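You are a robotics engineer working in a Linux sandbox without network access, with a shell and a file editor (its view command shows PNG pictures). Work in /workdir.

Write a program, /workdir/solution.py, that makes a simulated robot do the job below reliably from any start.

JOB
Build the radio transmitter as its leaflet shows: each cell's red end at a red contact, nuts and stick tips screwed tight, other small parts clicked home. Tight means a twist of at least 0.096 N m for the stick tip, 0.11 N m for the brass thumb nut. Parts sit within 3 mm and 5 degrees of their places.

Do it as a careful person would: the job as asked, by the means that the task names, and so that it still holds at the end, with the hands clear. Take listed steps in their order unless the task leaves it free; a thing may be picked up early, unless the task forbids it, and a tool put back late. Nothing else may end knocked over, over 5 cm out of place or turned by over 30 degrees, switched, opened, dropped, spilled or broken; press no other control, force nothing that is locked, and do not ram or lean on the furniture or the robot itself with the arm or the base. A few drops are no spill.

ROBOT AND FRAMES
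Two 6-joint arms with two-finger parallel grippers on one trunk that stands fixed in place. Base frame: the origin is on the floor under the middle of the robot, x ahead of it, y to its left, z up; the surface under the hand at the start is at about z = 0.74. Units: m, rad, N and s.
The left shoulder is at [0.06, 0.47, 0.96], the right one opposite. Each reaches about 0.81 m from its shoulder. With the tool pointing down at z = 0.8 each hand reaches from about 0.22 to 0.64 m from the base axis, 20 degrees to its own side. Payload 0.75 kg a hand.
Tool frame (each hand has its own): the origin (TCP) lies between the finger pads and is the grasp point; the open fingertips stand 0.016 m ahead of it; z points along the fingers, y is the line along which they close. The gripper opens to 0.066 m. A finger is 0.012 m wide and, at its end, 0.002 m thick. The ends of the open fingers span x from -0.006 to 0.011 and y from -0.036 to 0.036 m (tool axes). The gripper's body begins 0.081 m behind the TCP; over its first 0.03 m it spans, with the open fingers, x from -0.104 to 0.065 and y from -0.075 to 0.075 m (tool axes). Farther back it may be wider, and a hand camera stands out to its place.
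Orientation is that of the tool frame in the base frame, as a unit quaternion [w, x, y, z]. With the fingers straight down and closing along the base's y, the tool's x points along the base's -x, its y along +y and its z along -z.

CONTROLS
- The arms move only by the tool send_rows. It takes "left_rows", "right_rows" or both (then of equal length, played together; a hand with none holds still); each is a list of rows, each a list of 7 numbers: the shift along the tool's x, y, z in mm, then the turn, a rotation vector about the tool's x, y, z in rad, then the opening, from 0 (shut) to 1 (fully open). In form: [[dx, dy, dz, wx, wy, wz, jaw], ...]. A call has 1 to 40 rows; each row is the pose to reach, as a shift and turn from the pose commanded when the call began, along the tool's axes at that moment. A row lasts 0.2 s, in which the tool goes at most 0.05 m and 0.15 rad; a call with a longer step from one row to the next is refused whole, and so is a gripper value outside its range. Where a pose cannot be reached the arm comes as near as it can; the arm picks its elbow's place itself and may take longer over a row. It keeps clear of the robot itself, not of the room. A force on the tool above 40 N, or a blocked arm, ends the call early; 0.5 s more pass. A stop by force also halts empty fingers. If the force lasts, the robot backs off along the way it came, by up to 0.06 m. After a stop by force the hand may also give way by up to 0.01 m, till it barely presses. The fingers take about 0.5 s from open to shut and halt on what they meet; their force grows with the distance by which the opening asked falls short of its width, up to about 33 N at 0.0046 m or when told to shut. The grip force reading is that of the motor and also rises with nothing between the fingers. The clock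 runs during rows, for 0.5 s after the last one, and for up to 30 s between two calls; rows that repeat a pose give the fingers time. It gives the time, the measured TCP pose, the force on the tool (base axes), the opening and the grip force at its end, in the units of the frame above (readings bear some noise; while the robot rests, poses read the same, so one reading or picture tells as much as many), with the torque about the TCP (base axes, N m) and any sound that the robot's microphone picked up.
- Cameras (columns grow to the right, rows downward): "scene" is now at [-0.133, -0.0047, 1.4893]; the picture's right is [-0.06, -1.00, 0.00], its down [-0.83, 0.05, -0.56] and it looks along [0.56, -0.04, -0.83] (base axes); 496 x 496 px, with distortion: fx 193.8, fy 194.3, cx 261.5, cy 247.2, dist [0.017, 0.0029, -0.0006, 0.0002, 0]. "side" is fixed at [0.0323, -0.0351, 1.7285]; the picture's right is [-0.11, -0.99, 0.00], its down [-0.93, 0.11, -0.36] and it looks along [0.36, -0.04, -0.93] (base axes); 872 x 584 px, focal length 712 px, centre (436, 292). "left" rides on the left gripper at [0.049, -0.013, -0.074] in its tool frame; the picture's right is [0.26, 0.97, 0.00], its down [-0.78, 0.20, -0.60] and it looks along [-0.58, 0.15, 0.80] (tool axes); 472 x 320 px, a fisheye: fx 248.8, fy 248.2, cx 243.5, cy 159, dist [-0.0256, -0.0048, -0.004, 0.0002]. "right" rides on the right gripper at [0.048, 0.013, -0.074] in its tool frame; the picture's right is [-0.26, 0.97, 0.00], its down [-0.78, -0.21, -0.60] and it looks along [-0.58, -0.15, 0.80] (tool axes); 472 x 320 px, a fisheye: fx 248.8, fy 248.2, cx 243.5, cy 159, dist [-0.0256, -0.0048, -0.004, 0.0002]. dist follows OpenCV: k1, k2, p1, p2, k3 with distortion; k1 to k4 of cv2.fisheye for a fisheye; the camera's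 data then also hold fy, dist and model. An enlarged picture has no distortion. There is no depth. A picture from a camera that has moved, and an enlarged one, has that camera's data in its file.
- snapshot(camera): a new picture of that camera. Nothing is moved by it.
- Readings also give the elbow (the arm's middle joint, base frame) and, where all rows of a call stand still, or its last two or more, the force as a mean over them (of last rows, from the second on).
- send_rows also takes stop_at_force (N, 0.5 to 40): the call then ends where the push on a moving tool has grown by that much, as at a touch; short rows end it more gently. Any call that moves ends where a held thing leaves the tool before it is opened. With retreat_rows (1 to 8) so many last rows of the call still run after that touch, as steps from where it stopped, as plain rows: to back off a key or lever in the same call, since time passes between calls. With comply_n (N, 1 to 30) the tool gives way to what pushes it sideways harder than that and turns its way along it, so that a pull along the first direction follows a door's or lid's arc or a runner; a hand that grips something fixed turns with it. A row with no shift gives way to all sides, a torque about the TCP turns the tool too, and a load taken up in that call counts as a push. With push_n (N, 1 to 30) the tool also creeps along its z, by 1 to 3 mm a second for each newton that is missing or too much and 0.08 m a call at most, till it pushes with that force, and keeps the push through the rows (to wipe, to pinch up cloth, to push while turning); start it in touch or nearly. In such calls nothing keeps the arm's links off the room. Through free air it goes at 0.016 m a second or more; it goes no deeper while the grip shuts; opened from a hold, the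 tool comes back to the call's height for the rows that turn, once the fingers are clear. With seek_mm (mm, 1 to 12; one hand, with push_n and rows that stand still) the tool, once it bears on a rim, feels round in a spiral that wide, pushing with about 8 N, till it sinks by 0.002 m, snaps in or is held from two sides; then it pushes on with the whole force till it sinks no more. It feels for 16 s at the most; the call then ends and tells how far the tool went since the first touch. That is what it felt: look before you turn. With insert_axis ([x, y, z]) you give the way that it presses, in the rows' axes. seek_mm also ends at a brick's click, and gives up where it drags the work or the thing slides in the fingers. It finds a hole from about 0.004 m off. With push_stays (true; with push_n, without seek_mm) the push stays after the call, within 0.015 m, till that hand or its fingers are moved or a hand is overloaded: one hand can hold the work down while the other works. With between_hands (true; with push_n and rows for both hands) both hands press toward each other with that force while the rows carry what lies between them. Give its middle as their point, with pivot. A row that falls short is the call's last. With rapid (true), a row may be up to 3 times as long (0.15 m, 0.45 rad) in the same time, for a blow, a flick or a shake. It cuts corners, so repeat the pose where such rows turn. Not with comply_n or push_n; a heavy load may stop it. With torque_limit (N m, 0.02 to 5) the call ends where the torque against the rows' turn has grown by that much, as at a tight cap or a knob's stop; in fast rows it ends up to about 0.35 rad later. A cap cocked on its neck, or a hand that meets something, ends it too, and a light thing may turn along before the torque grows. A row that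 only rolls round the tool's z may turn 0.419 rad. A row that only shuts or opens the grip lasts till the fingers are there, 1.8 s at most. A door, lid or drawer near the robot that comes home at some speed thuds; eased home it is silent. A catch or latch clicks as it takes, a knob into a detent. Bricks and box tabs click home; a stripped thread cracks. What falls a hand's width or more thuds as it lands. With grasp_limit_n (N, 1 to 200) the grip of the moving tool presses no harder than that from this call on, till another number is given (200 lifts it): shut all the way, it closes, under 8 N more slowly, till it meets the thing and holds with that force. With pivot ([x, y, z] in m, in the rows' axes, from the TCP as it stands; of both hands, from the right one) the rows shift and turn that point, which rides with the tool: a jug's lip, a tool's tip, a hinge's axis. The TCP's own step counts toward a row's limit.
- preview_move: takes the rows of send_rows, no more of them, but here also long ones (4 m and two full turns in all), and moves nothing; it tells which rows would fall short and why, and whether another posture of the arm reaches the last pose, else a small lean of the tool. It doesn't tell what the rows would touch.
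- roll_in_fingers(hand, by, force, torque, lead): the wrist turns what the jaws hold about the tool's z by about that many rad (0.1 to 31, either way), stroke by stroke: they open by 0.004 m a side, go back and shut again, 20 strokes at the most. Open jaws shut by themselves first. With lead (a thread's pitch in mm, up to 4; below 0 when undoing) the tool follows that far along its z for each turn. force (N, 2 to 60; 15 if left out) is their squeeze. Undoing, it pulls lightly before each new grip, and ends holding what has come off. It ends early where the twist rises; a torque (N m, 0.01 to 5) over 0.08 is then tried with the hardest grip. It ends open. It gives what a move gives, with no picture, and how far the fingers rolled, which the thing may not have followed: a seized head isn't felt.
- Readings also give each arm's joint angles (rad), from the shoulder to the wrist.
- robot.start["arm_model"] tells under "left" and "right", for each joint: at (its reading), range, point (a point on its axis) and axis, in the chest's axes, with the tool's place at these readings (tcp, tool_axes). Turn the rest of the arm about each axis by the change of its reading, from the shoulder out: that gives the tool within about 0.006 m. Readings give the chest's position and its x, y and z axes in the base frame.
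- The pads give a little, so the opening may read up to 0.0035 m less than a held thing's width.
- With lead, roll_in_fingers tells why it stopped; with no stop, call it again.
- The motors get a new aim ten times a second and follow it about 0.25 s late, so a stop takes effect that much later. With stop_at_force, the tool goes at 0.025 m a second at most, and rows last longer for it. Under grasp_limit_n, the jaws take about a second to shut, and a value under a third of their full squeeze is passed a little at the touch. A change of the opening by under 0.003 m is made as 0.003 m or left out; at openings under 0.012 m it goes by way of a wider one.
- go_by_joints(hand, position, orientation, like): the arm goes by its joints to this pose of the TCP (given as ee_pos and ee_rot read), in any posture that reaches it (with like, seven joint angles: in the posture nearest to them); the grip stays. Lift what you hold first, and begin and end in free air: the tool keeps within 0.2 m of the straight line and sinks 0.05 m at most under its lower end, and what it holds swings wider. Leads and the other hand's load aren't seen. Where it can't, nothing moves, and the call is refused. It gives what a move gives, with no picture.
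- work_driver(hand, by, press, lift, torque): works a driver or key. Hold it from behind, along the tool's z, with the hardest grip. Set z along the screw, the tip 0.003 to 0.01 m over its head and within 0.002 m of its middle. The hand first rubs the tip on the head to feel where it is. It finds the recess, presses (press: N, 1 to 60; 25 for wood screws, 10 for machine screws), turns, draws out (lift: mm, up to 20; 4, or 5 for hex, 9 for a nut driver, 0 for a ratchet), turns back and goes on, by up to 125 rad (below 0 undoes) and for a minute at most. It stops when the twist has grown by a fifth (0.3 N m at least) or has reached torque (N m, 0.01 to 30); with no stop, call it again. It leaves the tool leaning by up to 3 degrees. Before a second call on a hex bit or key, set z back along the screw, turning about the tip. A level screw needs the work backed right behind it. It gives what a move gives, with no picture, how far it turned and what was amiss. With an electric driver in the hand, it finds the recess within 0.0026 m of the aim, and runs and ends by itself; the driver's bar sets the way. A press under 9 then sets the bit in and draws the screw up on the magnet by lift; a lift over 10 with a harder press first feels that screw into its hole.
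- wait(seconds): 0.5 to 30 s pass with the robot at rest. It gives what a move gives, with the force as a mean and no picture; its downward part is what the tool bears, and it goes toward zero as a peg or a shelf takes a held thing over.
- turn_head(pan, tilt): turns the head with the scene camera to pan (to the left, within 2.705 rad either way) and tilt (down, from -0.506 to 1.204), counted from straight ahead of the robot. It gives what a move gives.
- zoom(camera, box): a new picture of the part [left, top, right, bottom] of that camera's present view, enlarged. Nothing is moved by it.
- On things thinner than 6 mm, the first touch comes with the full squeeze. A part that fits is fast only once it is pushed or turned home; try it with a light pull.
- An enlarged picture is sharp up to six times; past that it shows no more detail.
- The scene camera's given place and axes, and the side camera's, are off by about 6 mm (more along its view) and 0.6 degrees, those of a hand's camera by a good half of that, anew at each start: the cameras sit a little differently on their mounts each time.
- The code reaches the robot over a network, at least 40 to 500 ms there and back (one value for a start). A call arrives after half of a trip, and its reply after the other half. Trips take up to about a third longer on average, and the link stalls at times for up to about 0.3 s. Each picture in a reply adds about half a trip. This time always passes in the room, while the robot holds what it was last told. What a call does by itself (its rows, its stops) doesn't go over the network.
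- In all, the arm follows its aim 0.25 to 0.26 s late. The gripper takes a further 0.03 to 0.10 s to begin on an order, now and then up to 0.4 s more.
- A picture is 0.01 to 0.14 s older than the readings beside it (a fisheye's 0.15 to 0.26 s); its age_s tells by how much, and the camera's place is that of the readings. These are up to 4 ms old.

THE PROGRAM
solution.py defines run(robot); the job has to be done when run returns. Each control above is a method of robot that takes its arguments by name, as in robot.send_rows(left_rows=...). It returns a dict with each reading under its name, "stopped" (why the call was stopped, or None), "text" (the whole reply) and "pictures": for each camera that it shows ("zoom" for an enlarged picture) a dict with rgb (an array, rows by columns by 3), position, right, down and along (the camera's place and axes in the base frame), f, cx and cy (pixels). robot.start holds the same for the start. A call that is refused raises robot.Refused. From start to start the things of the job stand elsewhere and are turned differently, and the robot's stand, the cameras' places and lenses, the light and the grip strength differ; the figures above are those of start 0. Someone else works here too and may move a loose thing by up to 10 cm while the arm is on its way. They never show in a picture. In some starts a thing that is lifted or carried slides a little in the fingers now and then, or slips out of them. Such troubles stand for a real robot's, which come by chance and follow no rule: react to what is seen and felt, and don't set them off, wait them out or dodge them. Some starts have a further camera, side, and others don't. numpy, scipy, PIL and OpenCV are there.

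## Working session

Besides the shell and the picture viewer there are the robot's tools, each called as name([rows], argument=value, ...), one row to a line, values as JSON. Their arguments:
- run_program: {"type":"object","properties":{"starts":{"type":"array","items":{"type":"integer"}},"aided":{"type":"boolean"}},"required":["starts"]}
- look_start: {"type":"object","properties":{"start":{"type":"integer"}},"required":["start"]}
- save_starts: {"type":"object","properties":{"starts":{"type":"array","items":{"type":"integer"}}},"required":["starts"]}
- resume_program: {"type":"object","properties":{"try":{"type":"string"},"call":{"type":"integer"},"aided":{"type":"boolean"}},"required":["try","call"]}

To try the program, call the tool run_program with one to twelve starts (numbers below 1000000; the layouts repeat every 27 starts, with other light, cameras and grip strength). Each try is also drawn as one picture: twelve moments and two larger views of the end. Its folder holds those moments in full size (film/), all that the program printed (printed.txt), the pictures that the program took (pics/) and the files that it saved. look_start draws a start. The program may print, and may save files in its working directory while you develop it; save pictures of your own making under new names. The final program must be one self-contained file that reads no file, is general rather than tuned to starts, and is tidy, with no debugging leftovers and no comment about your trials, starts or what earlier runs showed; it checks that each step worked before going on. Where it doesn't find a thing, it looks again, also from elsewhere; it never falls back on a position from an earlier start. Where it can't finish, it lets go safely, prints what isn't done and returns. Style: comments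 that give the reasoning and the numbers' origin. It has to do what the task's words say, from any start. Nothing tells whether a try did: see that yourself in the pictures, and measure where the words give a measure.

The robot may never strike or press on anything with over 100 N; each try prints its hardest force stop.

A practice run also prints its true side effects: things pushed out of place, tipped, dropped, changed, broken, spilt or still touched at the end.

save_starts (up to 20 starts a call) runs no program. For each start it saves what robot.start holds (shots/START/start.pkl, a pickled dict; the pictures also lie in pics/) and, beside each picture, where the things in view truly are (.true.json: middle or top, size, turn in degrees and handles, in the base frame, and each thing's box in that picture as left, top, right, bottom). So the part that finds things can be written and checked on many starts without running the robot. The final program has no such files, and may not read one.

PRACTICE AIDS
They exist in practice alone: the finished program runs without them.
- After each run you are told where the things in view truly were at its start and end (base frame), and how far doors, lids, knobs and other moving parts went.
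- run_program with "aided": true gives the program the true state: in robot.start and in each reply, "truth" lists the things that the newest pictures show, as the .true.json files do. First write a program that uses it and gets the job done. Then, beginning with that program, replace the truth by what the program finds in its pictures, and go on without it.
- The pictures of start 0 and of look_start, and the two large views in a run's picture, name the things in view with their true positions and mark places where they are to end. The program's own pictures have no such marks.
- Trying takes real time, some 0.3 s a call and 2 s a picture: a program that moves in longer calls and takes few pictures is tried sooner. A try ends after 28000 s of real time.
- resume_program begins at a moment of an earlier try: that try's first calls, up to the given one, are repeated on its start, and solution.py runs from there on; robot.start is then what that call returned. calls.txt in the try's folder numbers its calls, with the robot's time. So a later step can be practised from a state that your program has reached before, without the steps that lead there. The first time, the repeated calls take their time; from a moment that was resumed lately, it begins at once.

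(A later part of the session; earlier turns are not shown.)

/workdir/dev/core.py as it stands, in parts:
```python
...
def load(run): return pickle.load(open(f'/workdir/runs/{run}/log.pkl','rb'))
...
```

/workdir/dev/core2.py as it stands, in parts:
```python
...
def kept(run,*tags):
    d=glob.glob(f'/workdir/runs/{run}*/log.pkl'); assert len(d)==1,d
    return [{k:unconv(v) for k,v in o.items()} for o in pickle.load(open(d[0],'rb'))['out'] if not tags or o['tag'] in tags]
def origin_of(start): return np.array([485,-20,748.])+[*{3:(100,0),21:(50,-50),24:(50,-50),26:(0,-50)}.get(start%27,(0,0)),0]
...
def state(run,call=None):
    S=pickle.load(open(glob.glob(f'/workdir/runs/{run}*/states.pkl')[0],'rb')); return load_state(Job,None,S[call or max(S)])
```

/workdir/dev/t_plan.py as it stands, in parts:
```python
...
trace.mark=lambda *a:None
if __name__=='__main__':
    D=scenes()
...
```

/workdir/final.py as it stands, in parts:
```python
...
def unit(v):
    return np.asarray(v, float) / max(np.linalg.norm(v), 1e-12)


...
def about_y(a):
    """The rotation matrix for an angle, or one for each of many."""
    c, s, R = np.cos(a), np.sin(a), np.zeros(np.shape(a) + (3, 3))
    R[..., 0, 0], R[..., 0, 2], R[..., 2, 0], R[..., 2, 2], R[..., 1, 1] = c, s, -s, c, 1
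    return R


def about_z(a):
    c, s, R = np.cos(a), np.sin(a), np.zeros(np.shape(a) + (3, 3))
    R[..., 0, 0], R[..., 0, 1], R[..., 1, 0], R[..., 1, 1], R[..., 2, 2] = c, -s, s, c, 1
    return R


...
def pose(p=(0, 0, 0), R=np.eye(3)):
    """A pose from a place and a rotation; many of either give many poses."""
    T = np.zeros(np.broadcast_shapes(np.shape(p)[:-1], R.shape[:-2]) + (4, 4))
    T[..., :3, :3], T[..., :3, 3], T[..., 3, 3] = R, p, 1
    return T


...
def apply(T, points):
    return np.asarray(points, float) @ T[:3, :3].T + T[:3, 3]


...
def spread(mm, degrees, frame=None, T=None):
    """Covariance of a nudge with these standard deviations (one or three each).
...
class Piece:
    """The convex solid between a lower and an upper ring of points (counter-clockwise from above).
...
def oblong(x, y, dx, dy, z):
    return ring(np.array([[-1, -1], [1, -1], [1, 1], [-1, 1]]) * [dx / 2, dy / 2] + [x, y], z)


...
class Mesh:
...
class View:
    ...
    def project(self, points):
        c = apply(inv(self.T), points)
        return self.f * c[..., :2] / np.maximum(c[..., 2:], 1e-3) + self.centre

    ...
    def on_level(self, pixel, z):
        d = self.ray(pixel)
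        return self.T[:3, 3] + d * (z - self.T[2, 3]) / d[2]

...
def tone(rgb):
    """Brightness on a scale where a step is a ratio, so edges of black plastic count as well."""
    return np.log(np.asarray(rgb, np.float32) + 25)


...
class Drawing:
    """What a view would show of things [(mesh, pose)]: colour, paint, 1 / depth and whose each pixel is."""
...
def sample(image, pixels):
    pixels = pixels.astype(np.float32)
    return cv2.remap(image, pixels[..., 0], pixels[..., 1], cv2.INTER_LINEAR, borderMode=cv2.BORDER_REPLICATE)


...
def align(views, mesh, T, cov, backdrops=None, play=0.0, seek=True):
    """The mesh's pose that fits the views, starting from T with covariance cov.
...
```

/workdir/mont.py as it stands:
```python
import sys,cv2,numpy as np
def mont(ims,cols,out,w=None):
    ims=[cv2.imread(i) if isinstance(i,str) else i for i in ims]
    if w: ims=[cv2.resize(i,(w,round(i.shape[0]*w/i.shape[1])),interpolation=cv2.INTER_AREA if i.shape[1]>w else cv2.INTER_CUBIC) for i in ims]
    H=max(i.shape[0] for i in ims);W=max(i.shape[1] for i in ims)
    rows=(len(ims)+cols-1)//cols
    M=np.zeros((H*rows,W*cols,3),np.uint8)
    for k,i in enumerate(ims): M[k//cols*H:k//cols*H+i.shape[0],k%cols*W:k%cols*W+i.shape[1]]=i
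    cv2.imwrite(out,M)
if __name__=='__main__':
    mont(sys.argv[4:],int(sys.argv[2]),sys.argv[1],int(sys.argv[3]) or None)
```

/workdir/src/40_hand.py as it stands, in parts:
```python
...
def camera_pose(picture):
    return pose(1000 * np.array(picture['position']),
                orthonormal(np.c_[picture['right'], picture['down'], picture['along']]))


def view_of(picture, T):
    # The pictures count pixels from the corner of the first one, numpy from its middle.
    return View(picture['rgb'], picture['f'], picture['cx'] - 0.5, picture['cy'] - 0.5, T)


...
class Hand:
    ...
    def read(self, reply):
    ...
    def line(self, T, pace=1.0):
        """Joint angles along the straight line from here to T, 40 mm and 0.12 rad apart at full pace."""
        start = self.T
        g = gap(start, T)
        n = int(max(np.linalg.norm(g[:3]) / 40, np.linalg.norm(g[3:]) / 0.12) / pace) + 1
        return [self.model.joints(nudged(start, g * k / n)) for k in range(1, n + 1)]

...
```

run_program(starts=[192,162,183,186,161,164])

```text
start 192: the program ran to its end; ended at 5010 s after 2825 calls; force stops 0; side effects: none; picture: runs/047_start192/film.png
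truly, at the start (base frame, m): stick unit middle [0.68, -0.185, 0.776], turned -85.0 degrees; stick unit middle [0.68, -0.267, 0.776], turned -94.0 degrees; transmitter cover middle [0.61, 0.185, 0.773], turned 0.0 degrees; lithium cell middle [0.412, 0.129, 0.757], turned 81.0 degrees; stick tip middle [0.398, -0.124, 0.755], turned -110.0 degrees; trim knob middle [0.399, -0.174, 0.756], turned -180.0 degrees; brass thumb nut middle [0.433, -0.293, 0.754], turned -91.0 degrees; lithium cell middle [0.428, 0.254, 0.757], turned 124.0 degrees; stick tip middle [0.453, -0.195, 0.755], turned 155.0 degrees; trim knob middle [0.631, -0.247, 0.756], turned -15.0 degrees; brass thumb nut middle [0.48, -0.304, 0.754], turned 93.0 degrees; display module middle [0.463, 0.124, 0.757], turned -112.0 degrees; radio module middle [0.543, -0.342, 0.761], turned 175.0 degrees; transmitter aerial middle [0.535, -0.275, 0.794], turned -90.0 degrees; folded club t-shirt middle [0.53, -0.468, 0.771], turned -89.0 degrees; folded club t-shirt middle [0.538, -0.463, 0.75], turned -91.0 degrees
truly, at the end (base frame, m): stick unit middle [0.529, -0.102, 0.782], turned -18.0 degrees; stick unit middle [0.56, -0.002, 0.782], turned 162.0 degrees; transmitter cover middle [0.539, -0.051, 0.779], turned -107.0 degrees; lithium cell middle [0.509, 0.002, 0.766], turned -107.0 degrees; stick tip middle [0.56, -0.002, 0.814], turned -132.0 degrees; trim knob middle [0.602, -0.02, 0.797], turned -128.0 degrees; brass thumb nut middle [0.569, 0.028, 0.794], turned -36.0 degrees; lithium cell middle [0.485, -0.076, 0.766], turned -107.0 degrees; stick tip middle [0.529, -0.102, 0.814], turned -176.0 degrees; trim knob middle [0.573, -0.111, 0.797], turned -36.0 degrees; brass thumb nut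 middle [0.52, -0.132, 0.794], turned 122.0 degrees; display module middle [0.527, -0.047, 0.773], turned -107.0 degrees; radio module middle [0.579, -0.063, 0.775], turned -107.0 degrees; transmitter aerial middle [0.579, -0.063, 0.835], turned -21.0 degrees; dusting brush middle [0.44, 0.465, 0.783], turned -90.0 degrees; flux jar middle [0.445, 0.365, 0.765], turned -90.0 degrees
built None
calls 2825 real 3130 s

start 162: the program ran to its end; ended at 3739 s after 2375 calls; force stops 0; side effects: none; picture: runs/047_start162/film.png
truly, at the start (base frame, m): stick unit middle [0.496, -0.273, 0.776], turned -136.0 degrees; stick unit middle [0.566, -0.212, 0.776], turned -177.0 degrees; transmitter cover middle [0.51, 0.185, 0.773], turned 0.0 degrees; lithium cell middle [0.337, 0.114, 0.757], turned -77.0 degrees; stick tip middle [0.349, -0.157, 0.754], turned 111.0 degrees; trim knob middle [0.584, 0.046, 0.756], turned 93.0 degrees; brass thumb nut middle [0.297, -0.303, 0.754], turned -154.0 degrees; lithium cell middle [0.372, 0.259, 0.757], turned 41.0 degrees; stick tip middle [0.32, -0.215, 0.758], turned -90.0 degrees; trim knob middle [0.527, -0.156, 0.756], turned -172.0 degrees; brass thumb nut middle [0.37, -0.265, 0.754], turned -90.0 degrees; display module middle [0.273, -0.13, 0.754], turned 31.0 degrees; radio module middle [0.587, -0.104, 0.76], turned -40.0 degrees; transmitter aerial middle [0.435, -0.275, 0.794], turned -90.0 degrees; grey project board middle [0.455, -0.02, 0.75], turned -90.0 degrees; transmitter case middle [0.485, -0.02, 0.773], turned -90.0 degrees
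truly, at the end (base frame, m): stick unit middle [0.487, 0.023, 0.782], turned 171.0 degrees; stick unit middle [0.472, -0.08, 0.782], turned 171.0 degrees; transmitter cover middle [0.474, -0.027, 0.779], turned -98.0 degrees; lithium cell middle [0.424, -0.062, 0.767], turned -98.0 degrees; stick tip middle [0.487, 0.023, 0.814], turned 142.0 degrees; trim knob middle [0.517, -0.082, 0.797], turned 146.0 degrees; brass thumb nut middle [0.492, 0.055, 0.794], turned -150.0 degrees; lithium cell middle [0.436, 0.019, 0.766], turned -99.0 degrees; stick tip middle [0.472, -0.08, 0.814], turned 63.0 degrees; trim knob middle [0.531, 0.013, 0.797], turned 157.0 degrees; brass thumb nut middle [0.467, -0.111, 0.794], turned -49.0 degrees; display module middle [0.462, -0.026, 0.773], turned -98.0 degrees; radio module middle [0.515, -0.034, 0.776], turned -99.0 degrees; transmitter aerial middle [0.515, -0.034, 0.835], turned -144.0 degrees; dusting brush middle [0.34, 0.465, 0.783], turned -90.0 degrees; alcohol bottle middle [0.445, 0.47, 0.788], turned -90.0 degrees
built None
calls 2375 real 2498 s

start 183: the program ran to its end; ended at 4254 s after 2600 calls; force stops 0; side effects: none; picture: runs/047_start183/film.png
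truly, at the start (base frame, m): stick unit middle [0.568, -0.271, 0.776], turned 116.0 degrees; stick unit middle [0.671, -0.328, 0.776], turned -69.0 degrees; transmitter cover middle [0.56, 0.135, 0.773], turned 0.0 degrees; lithium cell middle [0.331, 0.1, 0.756], turned -179.0 degrees; stick tip middle [0.348, -0.16, 0.755], turned -64.0 degrees; trim knob middle [0.521, -0.347, 0.756], turned -43.0 degrees; brass thumb nut middle [0.308, -0.299, 0.746], turned -134.0 degrees; lithium cell middle [0.392, 0.062, 0.757], turned 178.0 degrees; stick tip middle [0.37, -0.265, 0.758], turned -90.0 degrees; trim knob middle [0.325, -0.212, 0.748], turned 41.0 degrees; brass thumb nut middle [0.453, -0.287, 0.754], turned 47.0 degrees; display module middle [0.363, -0.099, 0.757], turned 75.0 degrees; radio module middle [0.632, -0.098, 0.76], turned 85.0 degrees; transmitter aerial middle [0.485, -0.325, 0.794], turned -90.0 degrees; folded club t-shirt middle [0.48, -0.518, 0.771], turned -89.0 degrees; grey project board middle [0.505, -0.07, 0.75], turned -90.0 degrees
truly, at the end (base frame, m): stick unit middle [0.51, -0.107, 0.782], turned -83.0 degrees; stick unit middle [0.497, -0.004, 0.782], turned 7.0 degrees; transmitter cover middle [0.498, -0.056, 0.779], turned -82.0 degrees; lithium cell middle [0.449, -0.021, 0.767], turned -83.0 degrees; stick tip middle [0.497, -0.004, 0.814], turned 162.0 degrees; trim knob middle [0.555, -0.097, 0.797], turned -155.0 degrees; brass thumb nut middle [0.515, -0.138, 0.794], turned 123.0 degrees; lithium cell middle [0.459, -0.102, 0.766], turned -82.0 degrees; stick tip middle [0.51, -0.107, 0.814], turned 172.0 degrees; trim knob middle [0.542, -0.002, 0.797], turned 87.0 degrees; brass thumb nut middle [0.493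, 0.028, 0.794], turned 138.0 degrees; display module middle [0.486, -0.058, 0.773], turned -82.0 degrees; radio module middle [0.539, -0.051, 0.776], turned 97.0 degrees; transmitter aerial middle [0.539, -0.051, 0.835], turned -15.0 degrees; dusting brush middle [0.39, 0.415, 0.783], turned -90.0 degrees; flux jar middle [0.395, 0.315, 0.765], turned -90.0 degrees
built the right arm was stopped: stopped in row 4 (right hand): the held thing left the tool; the commanded pose is now the measured one
calls 2600 real 2797 s

start 186: the program ran to its end; ended at 4253 s after 2679 calls; force stops 0; side effects: none; picture: runs/047_start186/film.png
truly, at the start (base frame, m): stick unit middle [0.608, -0.206, 0.776], turned 98.0 degrees; stick unit middle [0.67, -0.34, 0.776], turned 46.0 degrees; transmitter cover middle [0.56, 0.135, 0.773], turned 0.0 degrees; lithium cell middle [0.338, 0.107, 0.757], turned 92.0 degrees; stick tip middle [0.376, -0.192, 0.755], turned 85.0 degrees; trim knob middle [0.52, -0.358, 0.756], turned 105.0 degrees; brass thumb nut middle [0.36, -0.299, 0.754], turned -54.0 degrees; lithium cell middle [0.393, 0.072, 0.757], turned -23.0 degrees; stick tip middle [0.37, -0.265, 0.758], turned -90.0 degrees; trim knob middle [0.553, -0.285, 0.756], turned 24.0 degrees; brass thumb nut middle [0.433, -0.348, 0.754], turned -133.0 degrees; display module middle [0.453, -0.266, 0.757], turned 175.0 degrees; radio module middle [0.39, -0.02, 0.76], turned 144.0 degrees; transmitter aerial middle [0.485, -0.325, 0.794], turned -90.0 degrees; grey project board middle [0.505, -0.07, 0.75], turned -90.0 degrees; transmitter case middle [0.535, -0.07, 0.773], turned -90.0 degrees
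truly, at the end (base frame, m): stick unit middle [0.496, -0.019, 0.782], turned -180.0 degrees; stick unit middle [0.498, -0.123, 0.782], turned 90.0 degrees; transmitter cover middle [0.492, -0.071, 0.779], turned -89.0 degrees; lithium cell middle [0.448, -0.113, 0.766], turned -89.0 degrees; stick tip middle [0.496, -0.019, 0.814], turned 132.0 degrees; trim knob middle [0.543, -0.118, 0.797], turned 50.0 degrees; brass thumb nut middle [0.499, -0.155, 0.794], turned 19.0 degrees; lithium cell middle [0.447, -0.031, 0.766], turned -89.0 degrees; stick tip middle [0.498, -0.123, 0.814], turned -34.0 degrees; trim knob middle [0.541, -0.022, 0.797], turned 114.0 degrees; brass thumb nut middle [0.496, 0.013, 0.794], turned -49.0 degrees; display module middle [0.479, -0.071, 0.773], turned -89.0 degrees; radio module middle [0.533, -0.07, 0.776], turned -89.0 degrees; transmitter aerial middle [0.533, -0.07, 0.835], turned 46.0 degrees; dusting brush middle [0.39, 0.415, 0.783], turned -90.0 degrees; alcohol bottle middle [0.495, 0.42, 0.788], turned -90.0 degrees
built None
calls 2679 real 2813 s

start 161: the program ran to its end; ended at 4247 s after 2540 calls; force stops 0; side effects: none; picture: runs/047_start161/film.png
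truly, at the start (base frame, m): stick unit middle [0.506, -0.258, 0.776], turned 81.0 degrees; stick unit middle [0.636, -0.345, 0.775], turned -73.0 degrees; transmitter cover middle [0.498, 0.136, 0.773], turned 89.0 degrees; lithium cell middle [0.296, 0.02, 0.757], turned -88.0 degrees; stick tip middle [0.278, -0.24, 0.751], turned 154.0 degrees; trim knob middle [0.302, -0.147, 0.756], turned -102.0 degrees; brass thumb nut middle [0.294, -0.295, 0.754], turned 8.0 degrees; lithium cell middle [0.36, 0.145, 0.757], turned 90.0 degrees; stick tip middle [0.32, -0.265, 0.758], turned -90.0 degrees; trim knob middle [0.266, -0.1, 0.748], turned 91.0 degrees; brass thumb nut middle [0.403, -0.322, 0.754], turned -114.0 degrees; display module middle [0.311, -0.202, 0.757], turned 9.0 degrees; radio module middle [0.483, -0.325, 0.76], turned -31.0 degrees; transmitter aerial middle [0.435, -0.325, 0.794], turned -90.0 degrees; grey project board middle [0.455, -0.07, 0.75], turned -90.0 degrees; transmitter case middle [0.485, -0.07, 0.773], turned -90.0 degrees
truly, at the end (base frame, m): stick unit middle [0.464, -0.121, 0.782], turned -93.0 degrees; stick unit middle [0.467, -0.017, 0.782], turned -3.0 degrees; transmitter cover middle [0.46, -0.069, 0.779], turned -92.0 degrees; lithium cell middle [0.414, -0.108, 0.766], turned -92.0 degrees; stick tip middle [0.467, -0.017, 0.814], turned 165.0 degrees; trim knob middle [0.508, -0.119, 0.797], turned -44.0 degrees; brass thumb nut middle [0.462, -0.153, 0.794], turned -14.0 degrees; lithium cell middle [0.417, -0.026, 0.766], turned -92.0 degrees; stick tip middle [0.464, -0.121, 0.814], turned -127.0 degrees; trim knob middle [0.512, -0.023, 0.797], turned -87.0 degrees; brass thumb nut middle [0.469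, 0.015, 0.794], turned -46.0 degrees; display module middle [0.447, -0.068, 0.773], turned -92.0 degrees; radio module middle [0.501, -0.07, 0.776], turned -93.0 degrees; transmitter aerial middle [0.501, -0.07, 0.835], turned 160.0 degrees; dusting brush middle [0.34, 0.415, 0.783], turned -90.0 degrees; alcohol bottle middle [0.445, 0.42, 0.788], turned -90.0 degrees
built None
calls 2540 real 2817 s

start 164: the program ran to its end; ended at 1311 s after 790 calls; force stops 0; side effects: none; picture: runs/047_start164/film.png
truly, at the start (base frame, m): stick unit middle [0.489, -0.251, 0.776], turned -31.0 degrees; stick unit middle [0.636, -0.289, 0.774], turned 9.0 degrees; transmitter cover middle [0.51, 0.185, 0.773], turned 0.0 degrees; lithium cell middle [0.307, 0.139, 0.757], turned -27.0 degrees; stick tip middle [0.322, -0.14, 0.754], turned 161.0 degrees; trim knob middle [0.36, -0.231, 0.756], turned 113.0 degrees; brass thumb nut middle [0.276, -0.233, 0.748], turned 134.0 degrees; lithium cell middle [0.392, 0.249, 0.757], turned 117.0 degrees; stick tip middle [0.32, -0.215, 0.758], turned -90.0 degrees; trim knob middle [0.363, 0.11, 0.756], turned -80.0 degrees; brass thumb nut middle [0.385, -0.274, 0.754], turned 8.0 degrees; display module middle [0.275, -0.09, 0.749], turned 72.0 degrees; radio module middle [0.523, -0.181, 0.76], turned -85.0 degrees; transmitter aerial middle [0.435, -0.275, 0.794], turned -90.0 degrees; grey project board middle [0.455, -0.02, 0.75], turned -90.0 degrees; transmitter case middle [0.485, -0.02, 0.773], turned -90.0 degrees
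truly, at the end (base frame, m): stick unit middle [0.488, -0.073, 0.782], turned -91.0 degrees; stick unit middle [0.714, -0.241, 0.768], turned 9.0 degrees; transmitter cover middle [0.521, 0.184, 0.773], turned -3.0 degrees; lithium cell middle [0.438, 0.02, 0.766], turned -91.0 degrees; stick tip middle [0.322, -0.14, 0.754], turned 161.0 degrees; trim knob middle [0.36, -0.231, 0.756], turned 113.0 degrees; brass thumb nut middle [0.276, -0.233, 0.748], turned 134.0 degrees; lithium cell middle [0.437, -0.062, 0.766], turned -90.0 degrees; stick tip middle [0.32, -0.215, 0.758], turned -90.0 degrees; trim knob middle [0.363, 0.11, 0.756], turned -80.0 degrees; brass thumb nut middle [0.385, -0.274, 0.754], turned 8.0 degrees; display module middle [0.275, -0.09, 0.749], turned 72.0 degrees; radio module middle [0.523, -0.181, 0.76], turned -85.0 degrees; transmitter aerial middle [0.435, -0.275, 0.794], turned -90.0 degrees; dusting brush middle [0.34, 0.465, 0.783], turned -90.0 degrees; alcohol bottle middle [0.445, 0.47, 0.788], turned -90.0 degrees
[('stick unit', 1), ('radio module', 1), ('display', 1), ('cover', 1), ('thumb nut', 2), ('trim knob', 2), ('stick tip', 2), ('aerial', 1)] there is no way to take the stick unit
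calls 790 real 751 s
```

```bash
cd /workdir; python3 dev/sum.py 047 | awk '/^#/||/!!/||/rim/||/</||/slid/' | grep -v "no way" | cut -c1-200; awk '$1>=250 && $1<=500' runs/047_start164/trace.txt | cut -c1-170 | grep -v "overview\|sink" | head -60; ls -d runs/0[34]*_start{29,83,110,137}
```

```text
# 047_start161
335 unit: R3.5 slid@359 [0.4 0.3 0°]
553 displ: R0.1 rim2 14N [0.2 0.1 0°]
745 nut: R0.2 rim3 [0.4 4.9 0°] str43/0° tw94:0.19 [0.4 0.4 0°]
1057 nut: R1.6 slid@1090 [0.1 4.5 0°] str16/35° tw297:0.29 [0.5 -0.1 0°]
2471 aeria: R0.9 slid@2495 11N [0.2 -0.3 0°]
# 047_start162
# 047_start164
114 cell: L1.5 <stopped in row 2 left hand@136> !!136 the left arm was stopped: stopped in row 2 left hand : the held thing left the tool; the commanded pose is now the measured one@play;
329 unit: R1.3 rim1 [0.6 0.4 0°]
401 unit: m3 !!413 the stick unit is not where it seemed to be@measure;
422 unit: !!459 the stick unit is not where it seemed to be@measure;
# 047_start183
437 modul: R6.0 !!461 the radio module does not show in the fingers as it should@look_at_hold;
718 displ: R0.6 rim5 14N [0.5 0.1 0°]
866 nut: R0.1 <stopped in row 4 right hand@891> !!891 the right arm was stopped: stopped in row 4 right hand : the held thing left the tool; the commanded pose is now the measured one@play;
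1310 nut: R2.1 slid@1339 [0.4 4.7 1°] str15/28° tw99:0.24 [0.5 0.3 0°]
1796 knob: R0.6 rim3 11N [0.4 -0.0 1°]
2182 tip: R3.2 slid@2212 rim1 [0.4 2.0 1°] str16/35° tw89:0.20 [0.2 -0.3 1°]
# 047_start186
377 unit: R3.4 rest slid@400 rest L2.0 slid@435 [0.4 0.6 0°]
589 displ: R0.8 rim1 14N [0.1 -0.2 1°]
# 047_start192
1296 nut: R2.7 rest L1.3 rim1 [0.3 4.9 0°] str13/35° tw95:0.17 [0.3 -0.0 1°]
2764 aeria: R1.6 <heard: pop@2802> 11N [0.3 -0.1 0°]
 263 measure cell 2 1.75 1.75 [-143.92   35.23    8.26] [-0.87 -0.5  -0.  ]
 263 grip 0.54 right [-142.17   36.24   19.63] [ 0.11  0.07 -0.99] 18
 268 last look cell 0.80 255 0.86 [ 0.08  0.19 -0.19] [ 0.12 -0.27  0.04]
 272 settled 3 [ 0.62  0.45 -0.76] 1.10
 273 gripped 16.70 18
 276 in hand cell 0.76 0.82 234 [-0.41 -0.12  0.06 -0.05  0.63  0.02]
 276 release 0.68 True [-43.87  -8.36  17.6 ] [ 0.01 -1.    0.  ] [-0.    0.12 -0.99]
 281 in hand cell 0.71 0.71 222 [ 0.28  0.09  0.06 -0.11 -0.69 -0.01]
 283 in hand cell 0.72 0.73 221 [ 0.27  0.08  0.1   0.05 -0.2  -0.02]
 284 case 0.75 1330 [-0.49 -0.27 -0.18] [ 0.11 -0.2  -0.02]
 294 settled 9 [ 0.22  0.35 -0.71] 0.70
 305 push 8 [0.16 0.83 4.49] [-0.82 -0.16  7.47] 16.70
 306 push 11 [0.26 0.63 4.33] [1.89 3.17 8.47] 16.70
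 307    >> heard: snap
 307 push 14 [-1.64 -1.37 -0.2 ] [3.29 4.11 7.68] 16.70
 315 case 0.76 1400 [-2.8  -2.22  0.13] [-0.04  0.03 -0.7 ]
 321 case 0.74 1400 [ 0.43 -0.23  0.26] [ 0.06 -0.1  -0.03]
 321 examined cell 0.89 366 [-0.49  0.06 -0.07 -0.77  0.01  0.26]
 329 == state stick unit 310s
 329 options [(2.4, [4, -231, 28], 52, 0), (1.3, [4, -231, 28], -52, 0), (4.3, [148, -265, 24], 52, 0), (4.0, [148, -265, 24], -52, 0)]
 338 measure stick unit 2 1.57 1.57 [   4.46 -231.03   28.79] [0. 0. 1.]
 338 grip 1.27 right [  12.01 -235.54   31.88] [-0.36  0.22 -0.91] 46
 345 last look stick unit 0.57 412 0.19 [ 0.25  0.28 -0.27] [-0.08  0.01  0.02]
 350 settled 4 [ 0.71 -0.07 -0.44] -0.10
 351 gripped 45.00 46
 354 in hand stick unit 0.70 0.70 402 [-0.07 -0.27  0.01  0.02 -0.08 -0.25]
 354 release 0.44 True [  2.4  -53.96   5.5 ] [0. 0. 1.] [ 0.01  0.42 -0.91]
 359 in hand stick unit 0.72 0.76 380 [-0.05 -0.03  0.1   0.11 -0.32 -0.12]
 361 in hand stick unit 0.74 0.75 379 [0.03 0.02 0.01 0.07 0.09 0.  ]
 362 case 0.76 1400 [ 0.31 -0.04 -0.09] [ 0.06  0.14 -0.14]
 371 settled 8 [ 0.29 -0.01 -0.85] 0.50
 389 case 0.73 1400 [-0.14  0.55  0.19] [-0.02 -0.13 -0.18]
 394 case 0.64 1400 [-0.11 -0.47 -0.13] [0.04 0.08 0.07]
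 394 examined stick unit 0.79 788 [ 0.47  0.39  0.43 -0.19  0.12  0.02]
 401 == state stick unit 384s
 401 options [(4.1, [148, -265, 24], 52, 0)]
 408 measure stick unit 2 0.39 0.06 [ 200.72 -226.88   26.31] [-0.92  0.16  0.35]
 413 measure stick unit 3 0.33 0.05 [ 214.65 -222.24   22.09] [-0.89  0.05  0.46]
 413 !! TROUBLE Trouble the stick unit is not where it seemed to be @ measure:267 < carry:130 < fit_one:208 < attempt:16
 422 == state stick unit 408s
 449 options [(inf, [67, 355, 14], 52, 0)]
 459 measure stick unit 2 -0.38 0.04 [ 64.15 350.42  15.46] [ 0.82 -0.57  0.07]
 459 !! TROUBLE Trouble the stick unit is not where it seemed to be @ measure:267 < carry:130 < fit_one:208 < attempt:16
 467 == state stick unit 446s
 485 options [(4.2, [7, 110, 35], 52, 0)]
 492 measure stick unit 2 0.07 0.03 [-13.9   71.    31.41] [ 0.04  1.   -0.05]
 492 !! TROUBLE Trouble the stick unit is not where it seemed to be @ measure:267 < carry:130 < fit_one:208 < attempt:16
 500 == state stick unit 480s
runs/038_start110
runs/039_start137ls: cannot access 'runs/0[34]*_start29': No such file or directory
ls: cannot access 'runs/0[34]*_start83': No such file or directory
```

```bash
cd /workdir; grep -B12 -A22 "heard: pop" runs/047_start192/trace.txt | cut -c1-140 | grep -v "in hand"; grep -l "heard: pop" runs/0[34]*/trace.txt;  python3 - <<'E'
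exec(open('/workdir/dev/core2.py').read())
K=kept('047_start164'); ims=[]
for k in K:
    if k['tag']=='overview' and k['call'] in(401,422): ims.append(np.ascontiguousarray(k['view'].rgb[0:300,650:1100]))
    if k['tag']=='measure' and k['call'] in(413,): ims+=[cv2.resize(v.rgb,(300,300)) for v in k['shots']][:2]
im=np.hstack(ims); cv2.imwrite('/tmp/m.png',im[...,::-1]); print(im.shape)
E
```

```text
2781 gripped 11.60 12.80
2784 release 0.44 True [ -6.35 -43.24  40.5 ] [0. 0. 1.] [ 0.36  0.33 -0.87]
2792 case 0.81 1400 [0.37 0.19 0.23] [-0.05 -0.04 -0.1 ]
2796 settled 3 [ 0.12 -0.1   0.41] 0.20
2797 sink [-0.12 -0.12  9.33] [-0.28  0.31  0.  ] [-4.6 -3.1 -0.2] 0
2798 sink [-0.67  0.09  7.12] [-0.37  0.46 -0.03] [-3.8 -3.7 -0.2] 0
2799 sink [-0.28  0.54  6.62] [-0.27  0.36 -0.03] [-3.1 -2.5  0.7] 0
2800 sink [1.42 0.11 5.66] [-0.18  0.1  -0.25] [-1.6 -1.8  1.4] 0
2801 sink [1.63 0.4  5.63] [-0.13  0.02 -0.24] [-1.7 -2.   4.6] 0
2802    >> heard: pop
2802 push 8 [-0.69 -1.31  0.68] [8.65 6.74 1.95] 11.60
2803    >> heard: snap
2803 push 11 [ 0.64 -0.43 -0.69] [-4.69 -3.27 14.42] 11.60
2805    >> heard: snap
2813 case 0.90 1400 [-0.42 -0.34  0.58] [-0.18  0.1   0.15]
2821 case 0.79 1349 [0.17 0.42 0.27] [-0.22 -0.02 -0.09]
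2821 examined aerial 0.77 345 [-0.28 -0.19 -0.14  0.17  0.04 -0.  ]
runs/047_start192/trace.txt
(300, 1500, 3)
```

View /tmp/m.png

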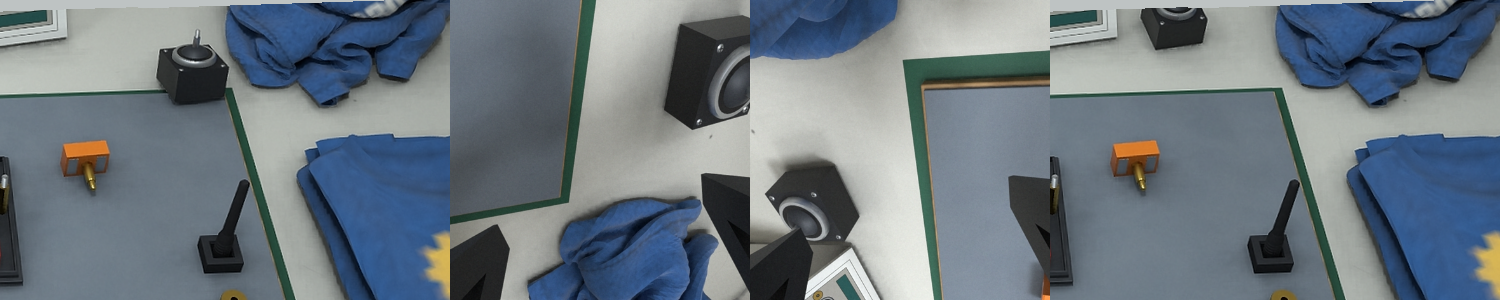

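```bash
cd /workdir; cat runs/0[34]*/trace.txt | grep -o "heard.*" | sort | uniq -c; python3 - <<'E'
import json,glob
for n in (0,2,3,21):
    seen={}
    for f in glob.glob(f'shots/{n}/pics/*.true.json'):
        T=json.load(open(f))
        for t in (T if isinstance(T,list) else T.get('things',T)):
            nm=t.get('name','')
            if not any(w in nm for w in('cell','stick','knob','nut','module','aerial','cover')): seen[nm+str(t.get('middle',t.get('top')))]=({k:v for k,v in t.items() if k not in('box','name','handles')},nm)
    print(n)
    for v,nm in seen.values():
        if n==0 or 'leaf' in nm or 'rag' in nm: print('  ',nm,v)
E
python3 - <<'E'
exec(open('/workdir/dev/core2.py').read())
import json
from PIL import Image
f='shots/2/pics/000_side.png' if os.path.exists('shots/2/pics/000_side.png') else 'start0/pics/000_side.png'
print(f)
im=cv2.imread(f); c=json.load(open(f[:-3]+'json')); print({k:c[k] for k in c if k!='things'})
cv2.imwrite('/tmp/m.png',im)
E
```

```text
      1 heard: pop
    294 heard: snap
      5 heard: thud
      1 heard: thud, thud
0
   grey project board {'centre': [0.455, -0.02, 0.75], 'size': [0.6, 0.34, 0.02], 'yaw': -90.0, 'tilt': 0, 'foot_top_z': [0.74, 0.76]}
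   transmitter case {'centre': [0.485, -0.02, 0.773], 'size': [0.19, 0.132, 0.051], 'yaw': -90.0, 'tilt': 0, 'foot_top_z': [0.748, 0.799]}
2
3
21
shots/2/pics/000_side.png
{'position': [0.0627, -0.4646, 1.6334], 'right': [0.8433, -0.5374, 0.0], 'down': [-0.4548, -0.7137, -0.5328], 'along': [0.2863, 0.4493, -0.8463], 'f': 665.7, 'cx': 436.0, 'cy': 292.0, 'age_s': 0.083}
```

```bash
cd /workdir; ls runs/047_start164/pics | head -8; ls runs/047_start164/pics | wc -l; cat > /tmp/h4.py <<'E'
exec(open('/workdir/dev/core2.py').read())
import json
def loadv(f,head):
    c=json.load(open(f[:-3]+'json')); c['rgb']=cv2.imread(f)[...,::-1].copy(); return view_of(c,head@camera_pose(c))
def ortho(v,z=-8):
    X,Y=np.meshgrid(np.arange(420,-260,-1.25),np.arange(620,-620,-1.25),indexing='ij'); im=sample(v.rgb,v.project(np.stack([X,Y,0*X+z],-1)))
    im=np.ascontiguousarray(im)
    for x in range(-200,401,100):
        r=int((420-x)/1.25); cv2.line(im,(0,r),(im.shape[1],r),(255,0,0),1); cv2.putText(im,str(x),(2,r-2),0,.4,(255,0,0),1)
    for y in range(-600,601,100):
        c=int((620-y)/1.25); cv2.line(im,(c,0),(c,im.shape[0]),(255,0,0),1); cv2.putText(im,str(y),(c+2,12),0,.4,(255,0,0),1)
    return im
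if __name__=='__main__':
    J=state('047_start164',401); f=sorted(glob.glob('runs/047_start164/pics/*zoom*.png'))[0]; print(f)
    v=loadv(f,J.head); print(v.T[:3,3],v.size); cv2.imwrite('/tmp/m.png',ortho(v)[...,::-1])
E
python3 /tmp/h4.py
```

```text
000_left.json
000_left.png
000_right.json
000_right.png
000_scene.json
000_scene.png
000_side.json
000_side.png
396
runs/047_start164/pics/005_zoom.png
[-621.2    25.03  752.25] (496, 496)
```

View /tmp/m.png

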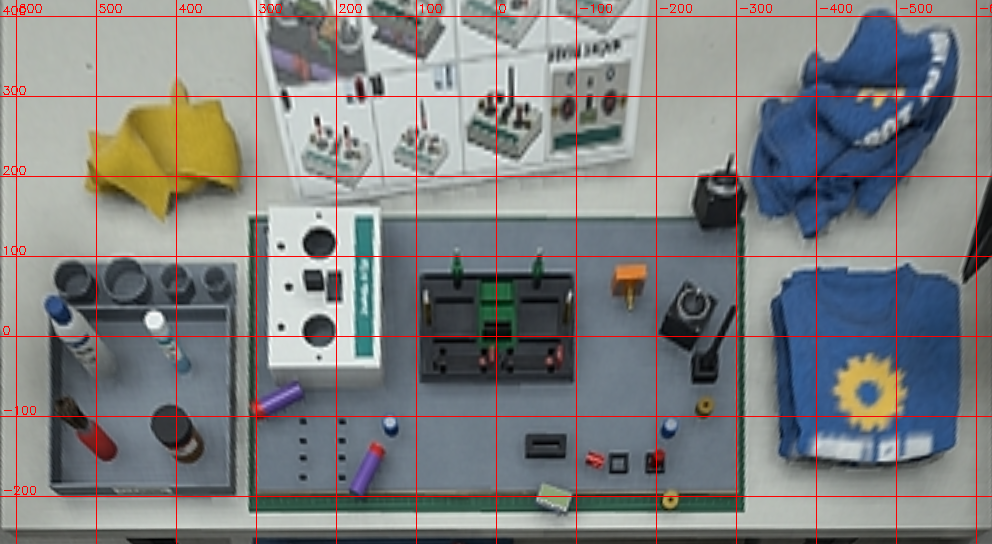

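```bash
cd /workdir; cat > /tmp/h5.py <<'E'
__name__='x'
exec(open('/tmp/h4.py').read())
ims=[]; seen=set()
for d in sorted(glob.glob('runs/0[34]*_start*'))[::-1]:
    n=int(d.split('start')[1].split('_')[0])%27
    fs=sorted(glob.glob(d+'/pics/*zoom*.png'))
    if n in seen or not os.path.exists(d+'/states.pkl') or not fs or not fs[0].endswith('005_zoom.png'): continue
    try: S=pickle.load(open(d+'/states.pkl','rb')); head=pickle.loads(S[min(S)])['head']
    except Exception as e: continue
    if min(S)>400: continue
    seen.add(n); v=loadv(fs[0],head); v.rgb=v.rgb; ims.append(ortho(v).astype(float))
print(len(seen),sorted(seen)); A=np.array(ims); cv2.imwrite('/tmp/m.png',A.mean(0)[:400,:,::-1].astype(np.uint8))
E
python3 /tmp/h5.py
```

```text
23 [0, 1, 2, 3, 4, 5, 6, 7, 8, 9, 11, 12, 13, 14, 15, 16, 17, 19, 21, 23, 24, 25, 26]
```

View /tmp/m.png

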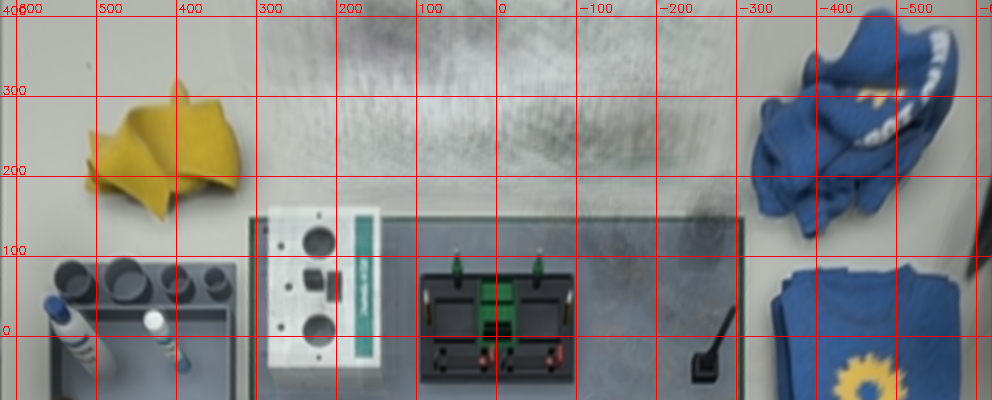

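```bash
cd /workdir; cat > /tmp/h6.py <<'E'
__name__='x'
exec(open('/tmp/h4.py').read())
def runs():
    seen=set()
    for d in sorted(glob.glob('runs/0[34]*_start*'))[::-1]:
        n=int(d.split('start')[1].split('_')[0]); fs=sorted(glob.glob(d+'/pics/*zoom*.png'))
        if n in seen or not os.path.exists(d+'/states.pkl') or not fs or not fs[0].endswith('005_zoom.png'): continue
        try: S=pickle.load(open(d+'/states.pkl','rb')); head=pickle.loads(S[min(S)])['head']
        except Exception as e: continue
        if min(S)>400: continue
        seen.add(n); yield d,n,head,fs
E
cat > /tmp/h7.py <<'E'
exec(open('/tmp/h6.py').read())
for d,n,head,fs in runs():
    if n==164: break
v=loadv(fs[0],head); s=loadv(d+'/pics/000_side.png',pose(-origin_of(n)))
a=cv2.resize(v.rgb[20:220,110:370],None,fx=2.5,fy=2.5,interpolation=cv2.INTER_CUBIC)
P=s.project([(150,300,0),(150,-250,0),(400,300,260),(400,-250,260)]); lo=np.maximum(P.min(0).astype(int)-10,0); hi=P.max(0).astype(int)+10; print(lo,hi)
b=s.rgb[lo[1]:hi[1],lo[0]:hi[0]]; k=500/b.shape[0]; print(k); b=cv2.resize(b,(int(b.shape[1]*k),500),interpolation=cv2.INTER_CUBIC)
cv2.imwrite('/tmp/m.png',np.hstack([a,b])[...,::-1])
E
python3 /tmp/h7.py
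```

```text
[  0 172] [356 650]
1.2135922330097086
```

View /tmp/m.png

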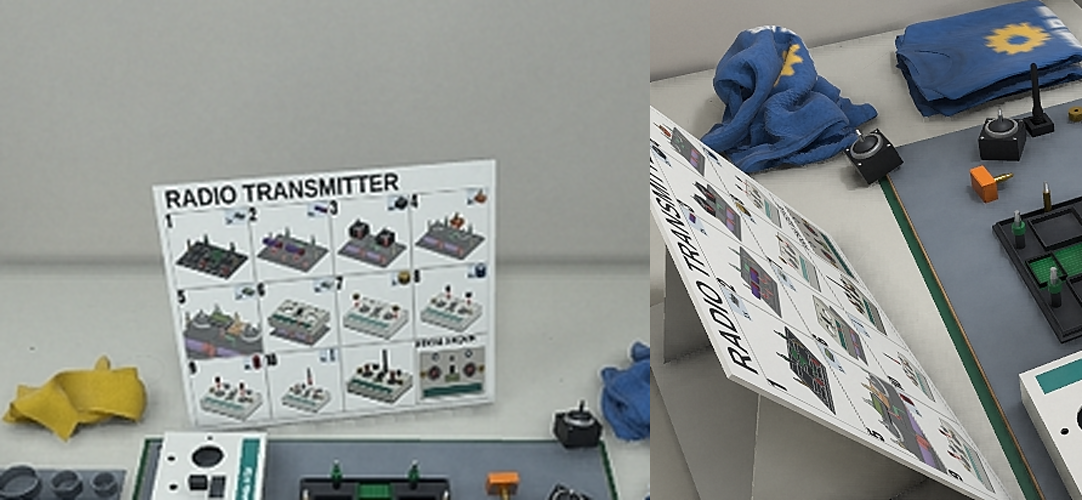

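```bash
cd /workdir; cat > /tmp/h7.py <<'E'
exec(open('/tmp/h6.py').read())
R=list(runs())
d,n,head,fs=[r for r in R if r[1]==164][0]; v=loadv(fs[0],head)
px=lambda x,y:((x+.5)/2.5-.5+110,(y+.5)/2.5-.5+20)
BL,BR=v.on_level(px(192,425),-8),v.on_level(px(494,401),-8); u=unit(BL-BR); e=v.T[:3,3]
tops=[e+r*((B-e)@u)/(r@u) for B,r in((BL,v.ray(px(152,184))),(BR,v.ray(px(495,159))))]
print(BL,BR,np.linalg.norm(BL-BR),tops,[np.hypot(*(t-B)[:2]) for t,B in zip(tops,(BL,BR))])
E
python3 /tmp/h7.py
```

```text
[175.17 248.77  -8.  ] [ 225.06 -170.59   -8.  ] 422.3156641749909 [array([274.31, 260.56, 274.72]), array([ 391.23, -150.82,  244.45])] [np.float64(99.84146787678597), np.float64(167.3350365606152)]
```

```bash
cd /workdir; cat >> /tmp/h7.py <<'E'
from scipy.optimize import least_squares
s=loadv(d+'/pics/000_side.png',pose(-origin_of(n)))
def C(p):
    x,y,yaw,lean,W,H,z=p; return apply(pose((x,y,z),about_z(yaw)),[(0,W/2,0),(0,-W/2,0),(H*np.sin(lean),-W/2,H*np.cos(lean)),(H*np.sin(lean),W/2,H*np.cos(lean))])
obs=np.array([px(192,425),px(494,401),px(495,159),px(152,184)])
for w in (0,0.3):
    r=least_squares(lambda p:np.r_[(v.project(C(p))-obs).ravel(),w*(s.project(C(p)[3])-((725-650)/1.2136,372/1.2136+172)),(p[6]+8)/3],[190,40,0.1,0.5,420,300,-8]); print(r.x.round(2),r.fun.round(1))
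E
python3 /tmp/h7.py
```

```text
[175.17 248.77  -8.  ] [ 225.06 -170.59   -8.  ] 422.3156641749909 [array([274.31, 260.56, 274.72]), array([ 391.23, -150.82,  244.45])] [np.float64(99.84146787678597), np.float64(167.3350365606152)]
[199.98  40.43   0.13   0.53 424.09 299.39  -8.  ] [-0.7  0.7 -0.3 -0.7  0.3  0.2  0.6 -0.3 -0.   0.   0. ]
[198.78  40.63   0.13   0.49 420.19 299.65  -7.29] [-0.2  0.7 -0.9 -0.5  0.7 -0.1  0.7 -0.6  0.3  0.5  0.2]
```

```bash
cd /workdir; cat > /tmp/h8.py <<'E'
exec(open('/tmp/h6.py').read())
CARD=Mesh([Piece(oblong(2,0,4,421,TABLE),oblong(147,0,4,421,TABLE+262),'chrome')])
out=[];ims=[]
for d,n,head,fs in runs():
    v=loadv(fs[0],head); t=time.time(); T=pose((200,0,0))
    back=Drawing(v,[(BOARD,IDENTITY)])
    for cov in (spread([12,40,0.3],[0.1,0.5,6]),):
        fit=align([v],CARD,T,cov,[back]); T=fit.T
    out.append((n%27,n,*T[:2,3].round(),round(np.degrees(np.arctan2(T[1,0],T[0,0])),1),round(fit.match,2),fit.count))
    im=v.rgb.copy(); cv2.polylines(im,[v.project(apply(T,CARD.faces[5])).round().astype(np.int32)],True,(255,0,0)); ims.append((fit.match,im[60:215,120:380]))
print(' | '.join('%d:%d %d %d %.0f° %.2f'%o[:6] for o in sorted(out)))
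ims=[i for _,i in sorted(ims,key=lambda a:a[0])][:10]
cv2.imwrite('/tmp/m.png',np.vstack([np.hstack(ims[:5]),np.hstack(ims[5:])])[...,::-1])
E
python3 /tmp/h8.py
```

```text
0:108 200 0 0° 0.00 | 0:135 200 0 0° 0.00 | 0:162 200 0 0° 0.00 | 1:1 200 0 0° 0.00 | 1:136 200 0 0° 0.00 | 2:110 200 0 0° 0.00 | 2:137 200 0 0° 0.00 | 2:164 200 0 0° 0.00 | 3:138 200 0 0° 0.00 | 3:165 200 0 0° 0.00 | 4:112 200 0 0° 0.00 | 4:139 200 0 0° 0.00 | 5:140 200 0 0° 0.00 | 6:114 200 0 0° 0.00 | 7:115 200 0 0° 0.00 | 8:116 200 0 0° 0.00 | 9:117 200 0 0° 0.00 | 11:119 200 0 0° 0.00 | 12:120 200 0 0° 0.00 | 13:121 200 0 0° 0.00 | 13:148 200 0 0° 0.00 | 13:175 200 0 0° 0.00 | 14:122 200 0 0° 0.00 | 15:123 200 0 0° 0.00 | 15:150 200 0 0° 0.00 | 16:124 200 0 0° 0.00 | 16:151 200 -2 -0° 0.00 | 17:125 200 0 0° 0.00 | 17:152 200 0 0° 0.00 | 19:127 200 0 0° 0.00 | 21:129 200 0 0° 0.00 | 21:156 200 0 0° 0.00 | 21:183 200 0 0° 0.00 | 23:131 200 0 0° 0.00 | 24:132 200 0 0° 0.00 | 24:186 200 0 0° 0.00 | 25:133 200 0 0° 0.00 | 26:134 200 0 0° 0.00 | 26:161 200 0 0° 0.00
```

View /tmp/m.png

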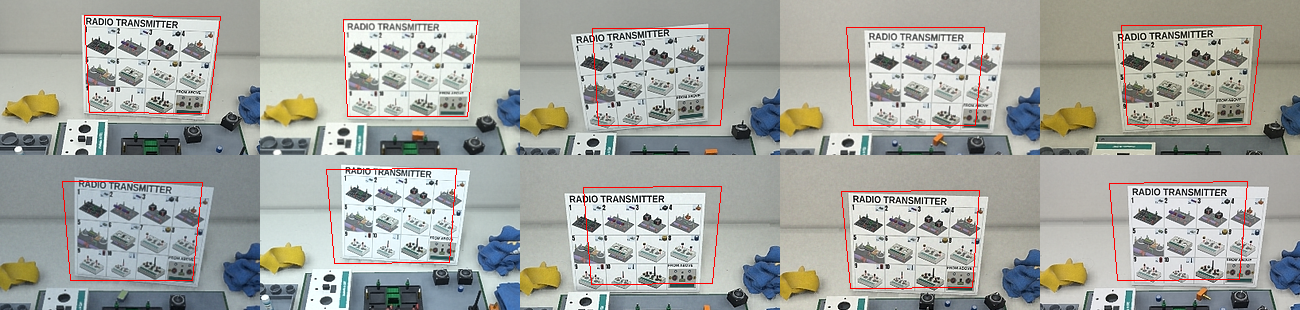

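```bash
cd /workdir; cat > /tmp/h8.py <<'E'
exec(open('/tmp/h6.py').read())
LEAN=about_y(29*DEG)
def find_leaflet(view):
    light = tone(view.smooth).mean(2)
    printed = np.tanh(np.abs(cv2.Laplacian(light, cv2.CV_32F)) / 0.03)
    across, up = np.mgrid[-210:211:7, 0:301:7]
    card = np.stack([0 * up, across, up], -1) @ about_y(29 * DEG).T + TABLE * EZ
    x, y, yaw = np.mgrid[170:231:6, -70:71:7, -12:13:2].reshape(3, -1)
    return max(pose(np.c_[x, y, 0 * x], about_z(yaw * DEG)), key=lambda T: sample(printed, view.project(apply(T, card))).sum())
out=[];ims=[]
for d,n,head,fs in runs():
    v=loadv(fs[0],head); t=time.time(); T=find_leaflet(v); t=time.time()-t
    out.append((n%27,*T[:2,3].round(),round(np.degrees(np.arctan2(T[1,0],T[0,0])),1)))
    im=v.rgb.copy(); cv2.polylines(im,[v.project(apply(T,np.array([(0,210,0),(0,-210,0),(0,-210,300),(0,210,300)])@LEAN.T+TABLE*EZ)).round().astype(np.int32)],True,(255,0,0)); ims.append(im[60:215,120:380])
print(t,' | '.join('%d: %d %d %.0f°'%o for o in sorted(out)))
ims=ims[:10]
cv2.imwrite('/tmp/m.png',np.vstack([np.hstack(ims[:5]),np.hstack(ims[5:])])[...,::-1])
E
python3 /tmp/h8.py
```

```text
0.44081616401672363 0: 170 -35 -12° | 0: 170 -35 -10° | 0: 194 -63 -2° | 1: 170 -14 -4° | 1: 170 -7 -6° | 2: 188 42 8° | 2: 188 42 8° | 2: 212 42 8° | 3: 212 -35 -4° | 3: 212 -28 -4° | 4: 182 -28 -6° | 4: 194 -42 0° | 5: 176 49 2° | 6: 170 -35 -8° | 7: 218 -70 0° | 8: 182 70 6° | 9: 206 0 -6° | 11: 176 -42 2° | 12: 188 -63 0° | 13: 200 -7 -12° | 13: 212 -21 -8° | 13: 218 -21 -8° | 14: 218 -28 2° | 15: 170 49 -10° | 15: 170 49 -10° | 16: 170 -70 -6° | 16: 170 -70 -6° | 17: 200 7 6° | 17: 200 14 6° | 19: 188 -35 -10° | 21: 176 21 -12° | 21: 182 7 -2° | 21: 212 7 0° | 23: 188 70 -4° | 24: 170 28 -8° | 24: 170 35 -10° | 25: 194 -14 -8°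 | 26: 176 21 0° | 26: 194 14 2°
```

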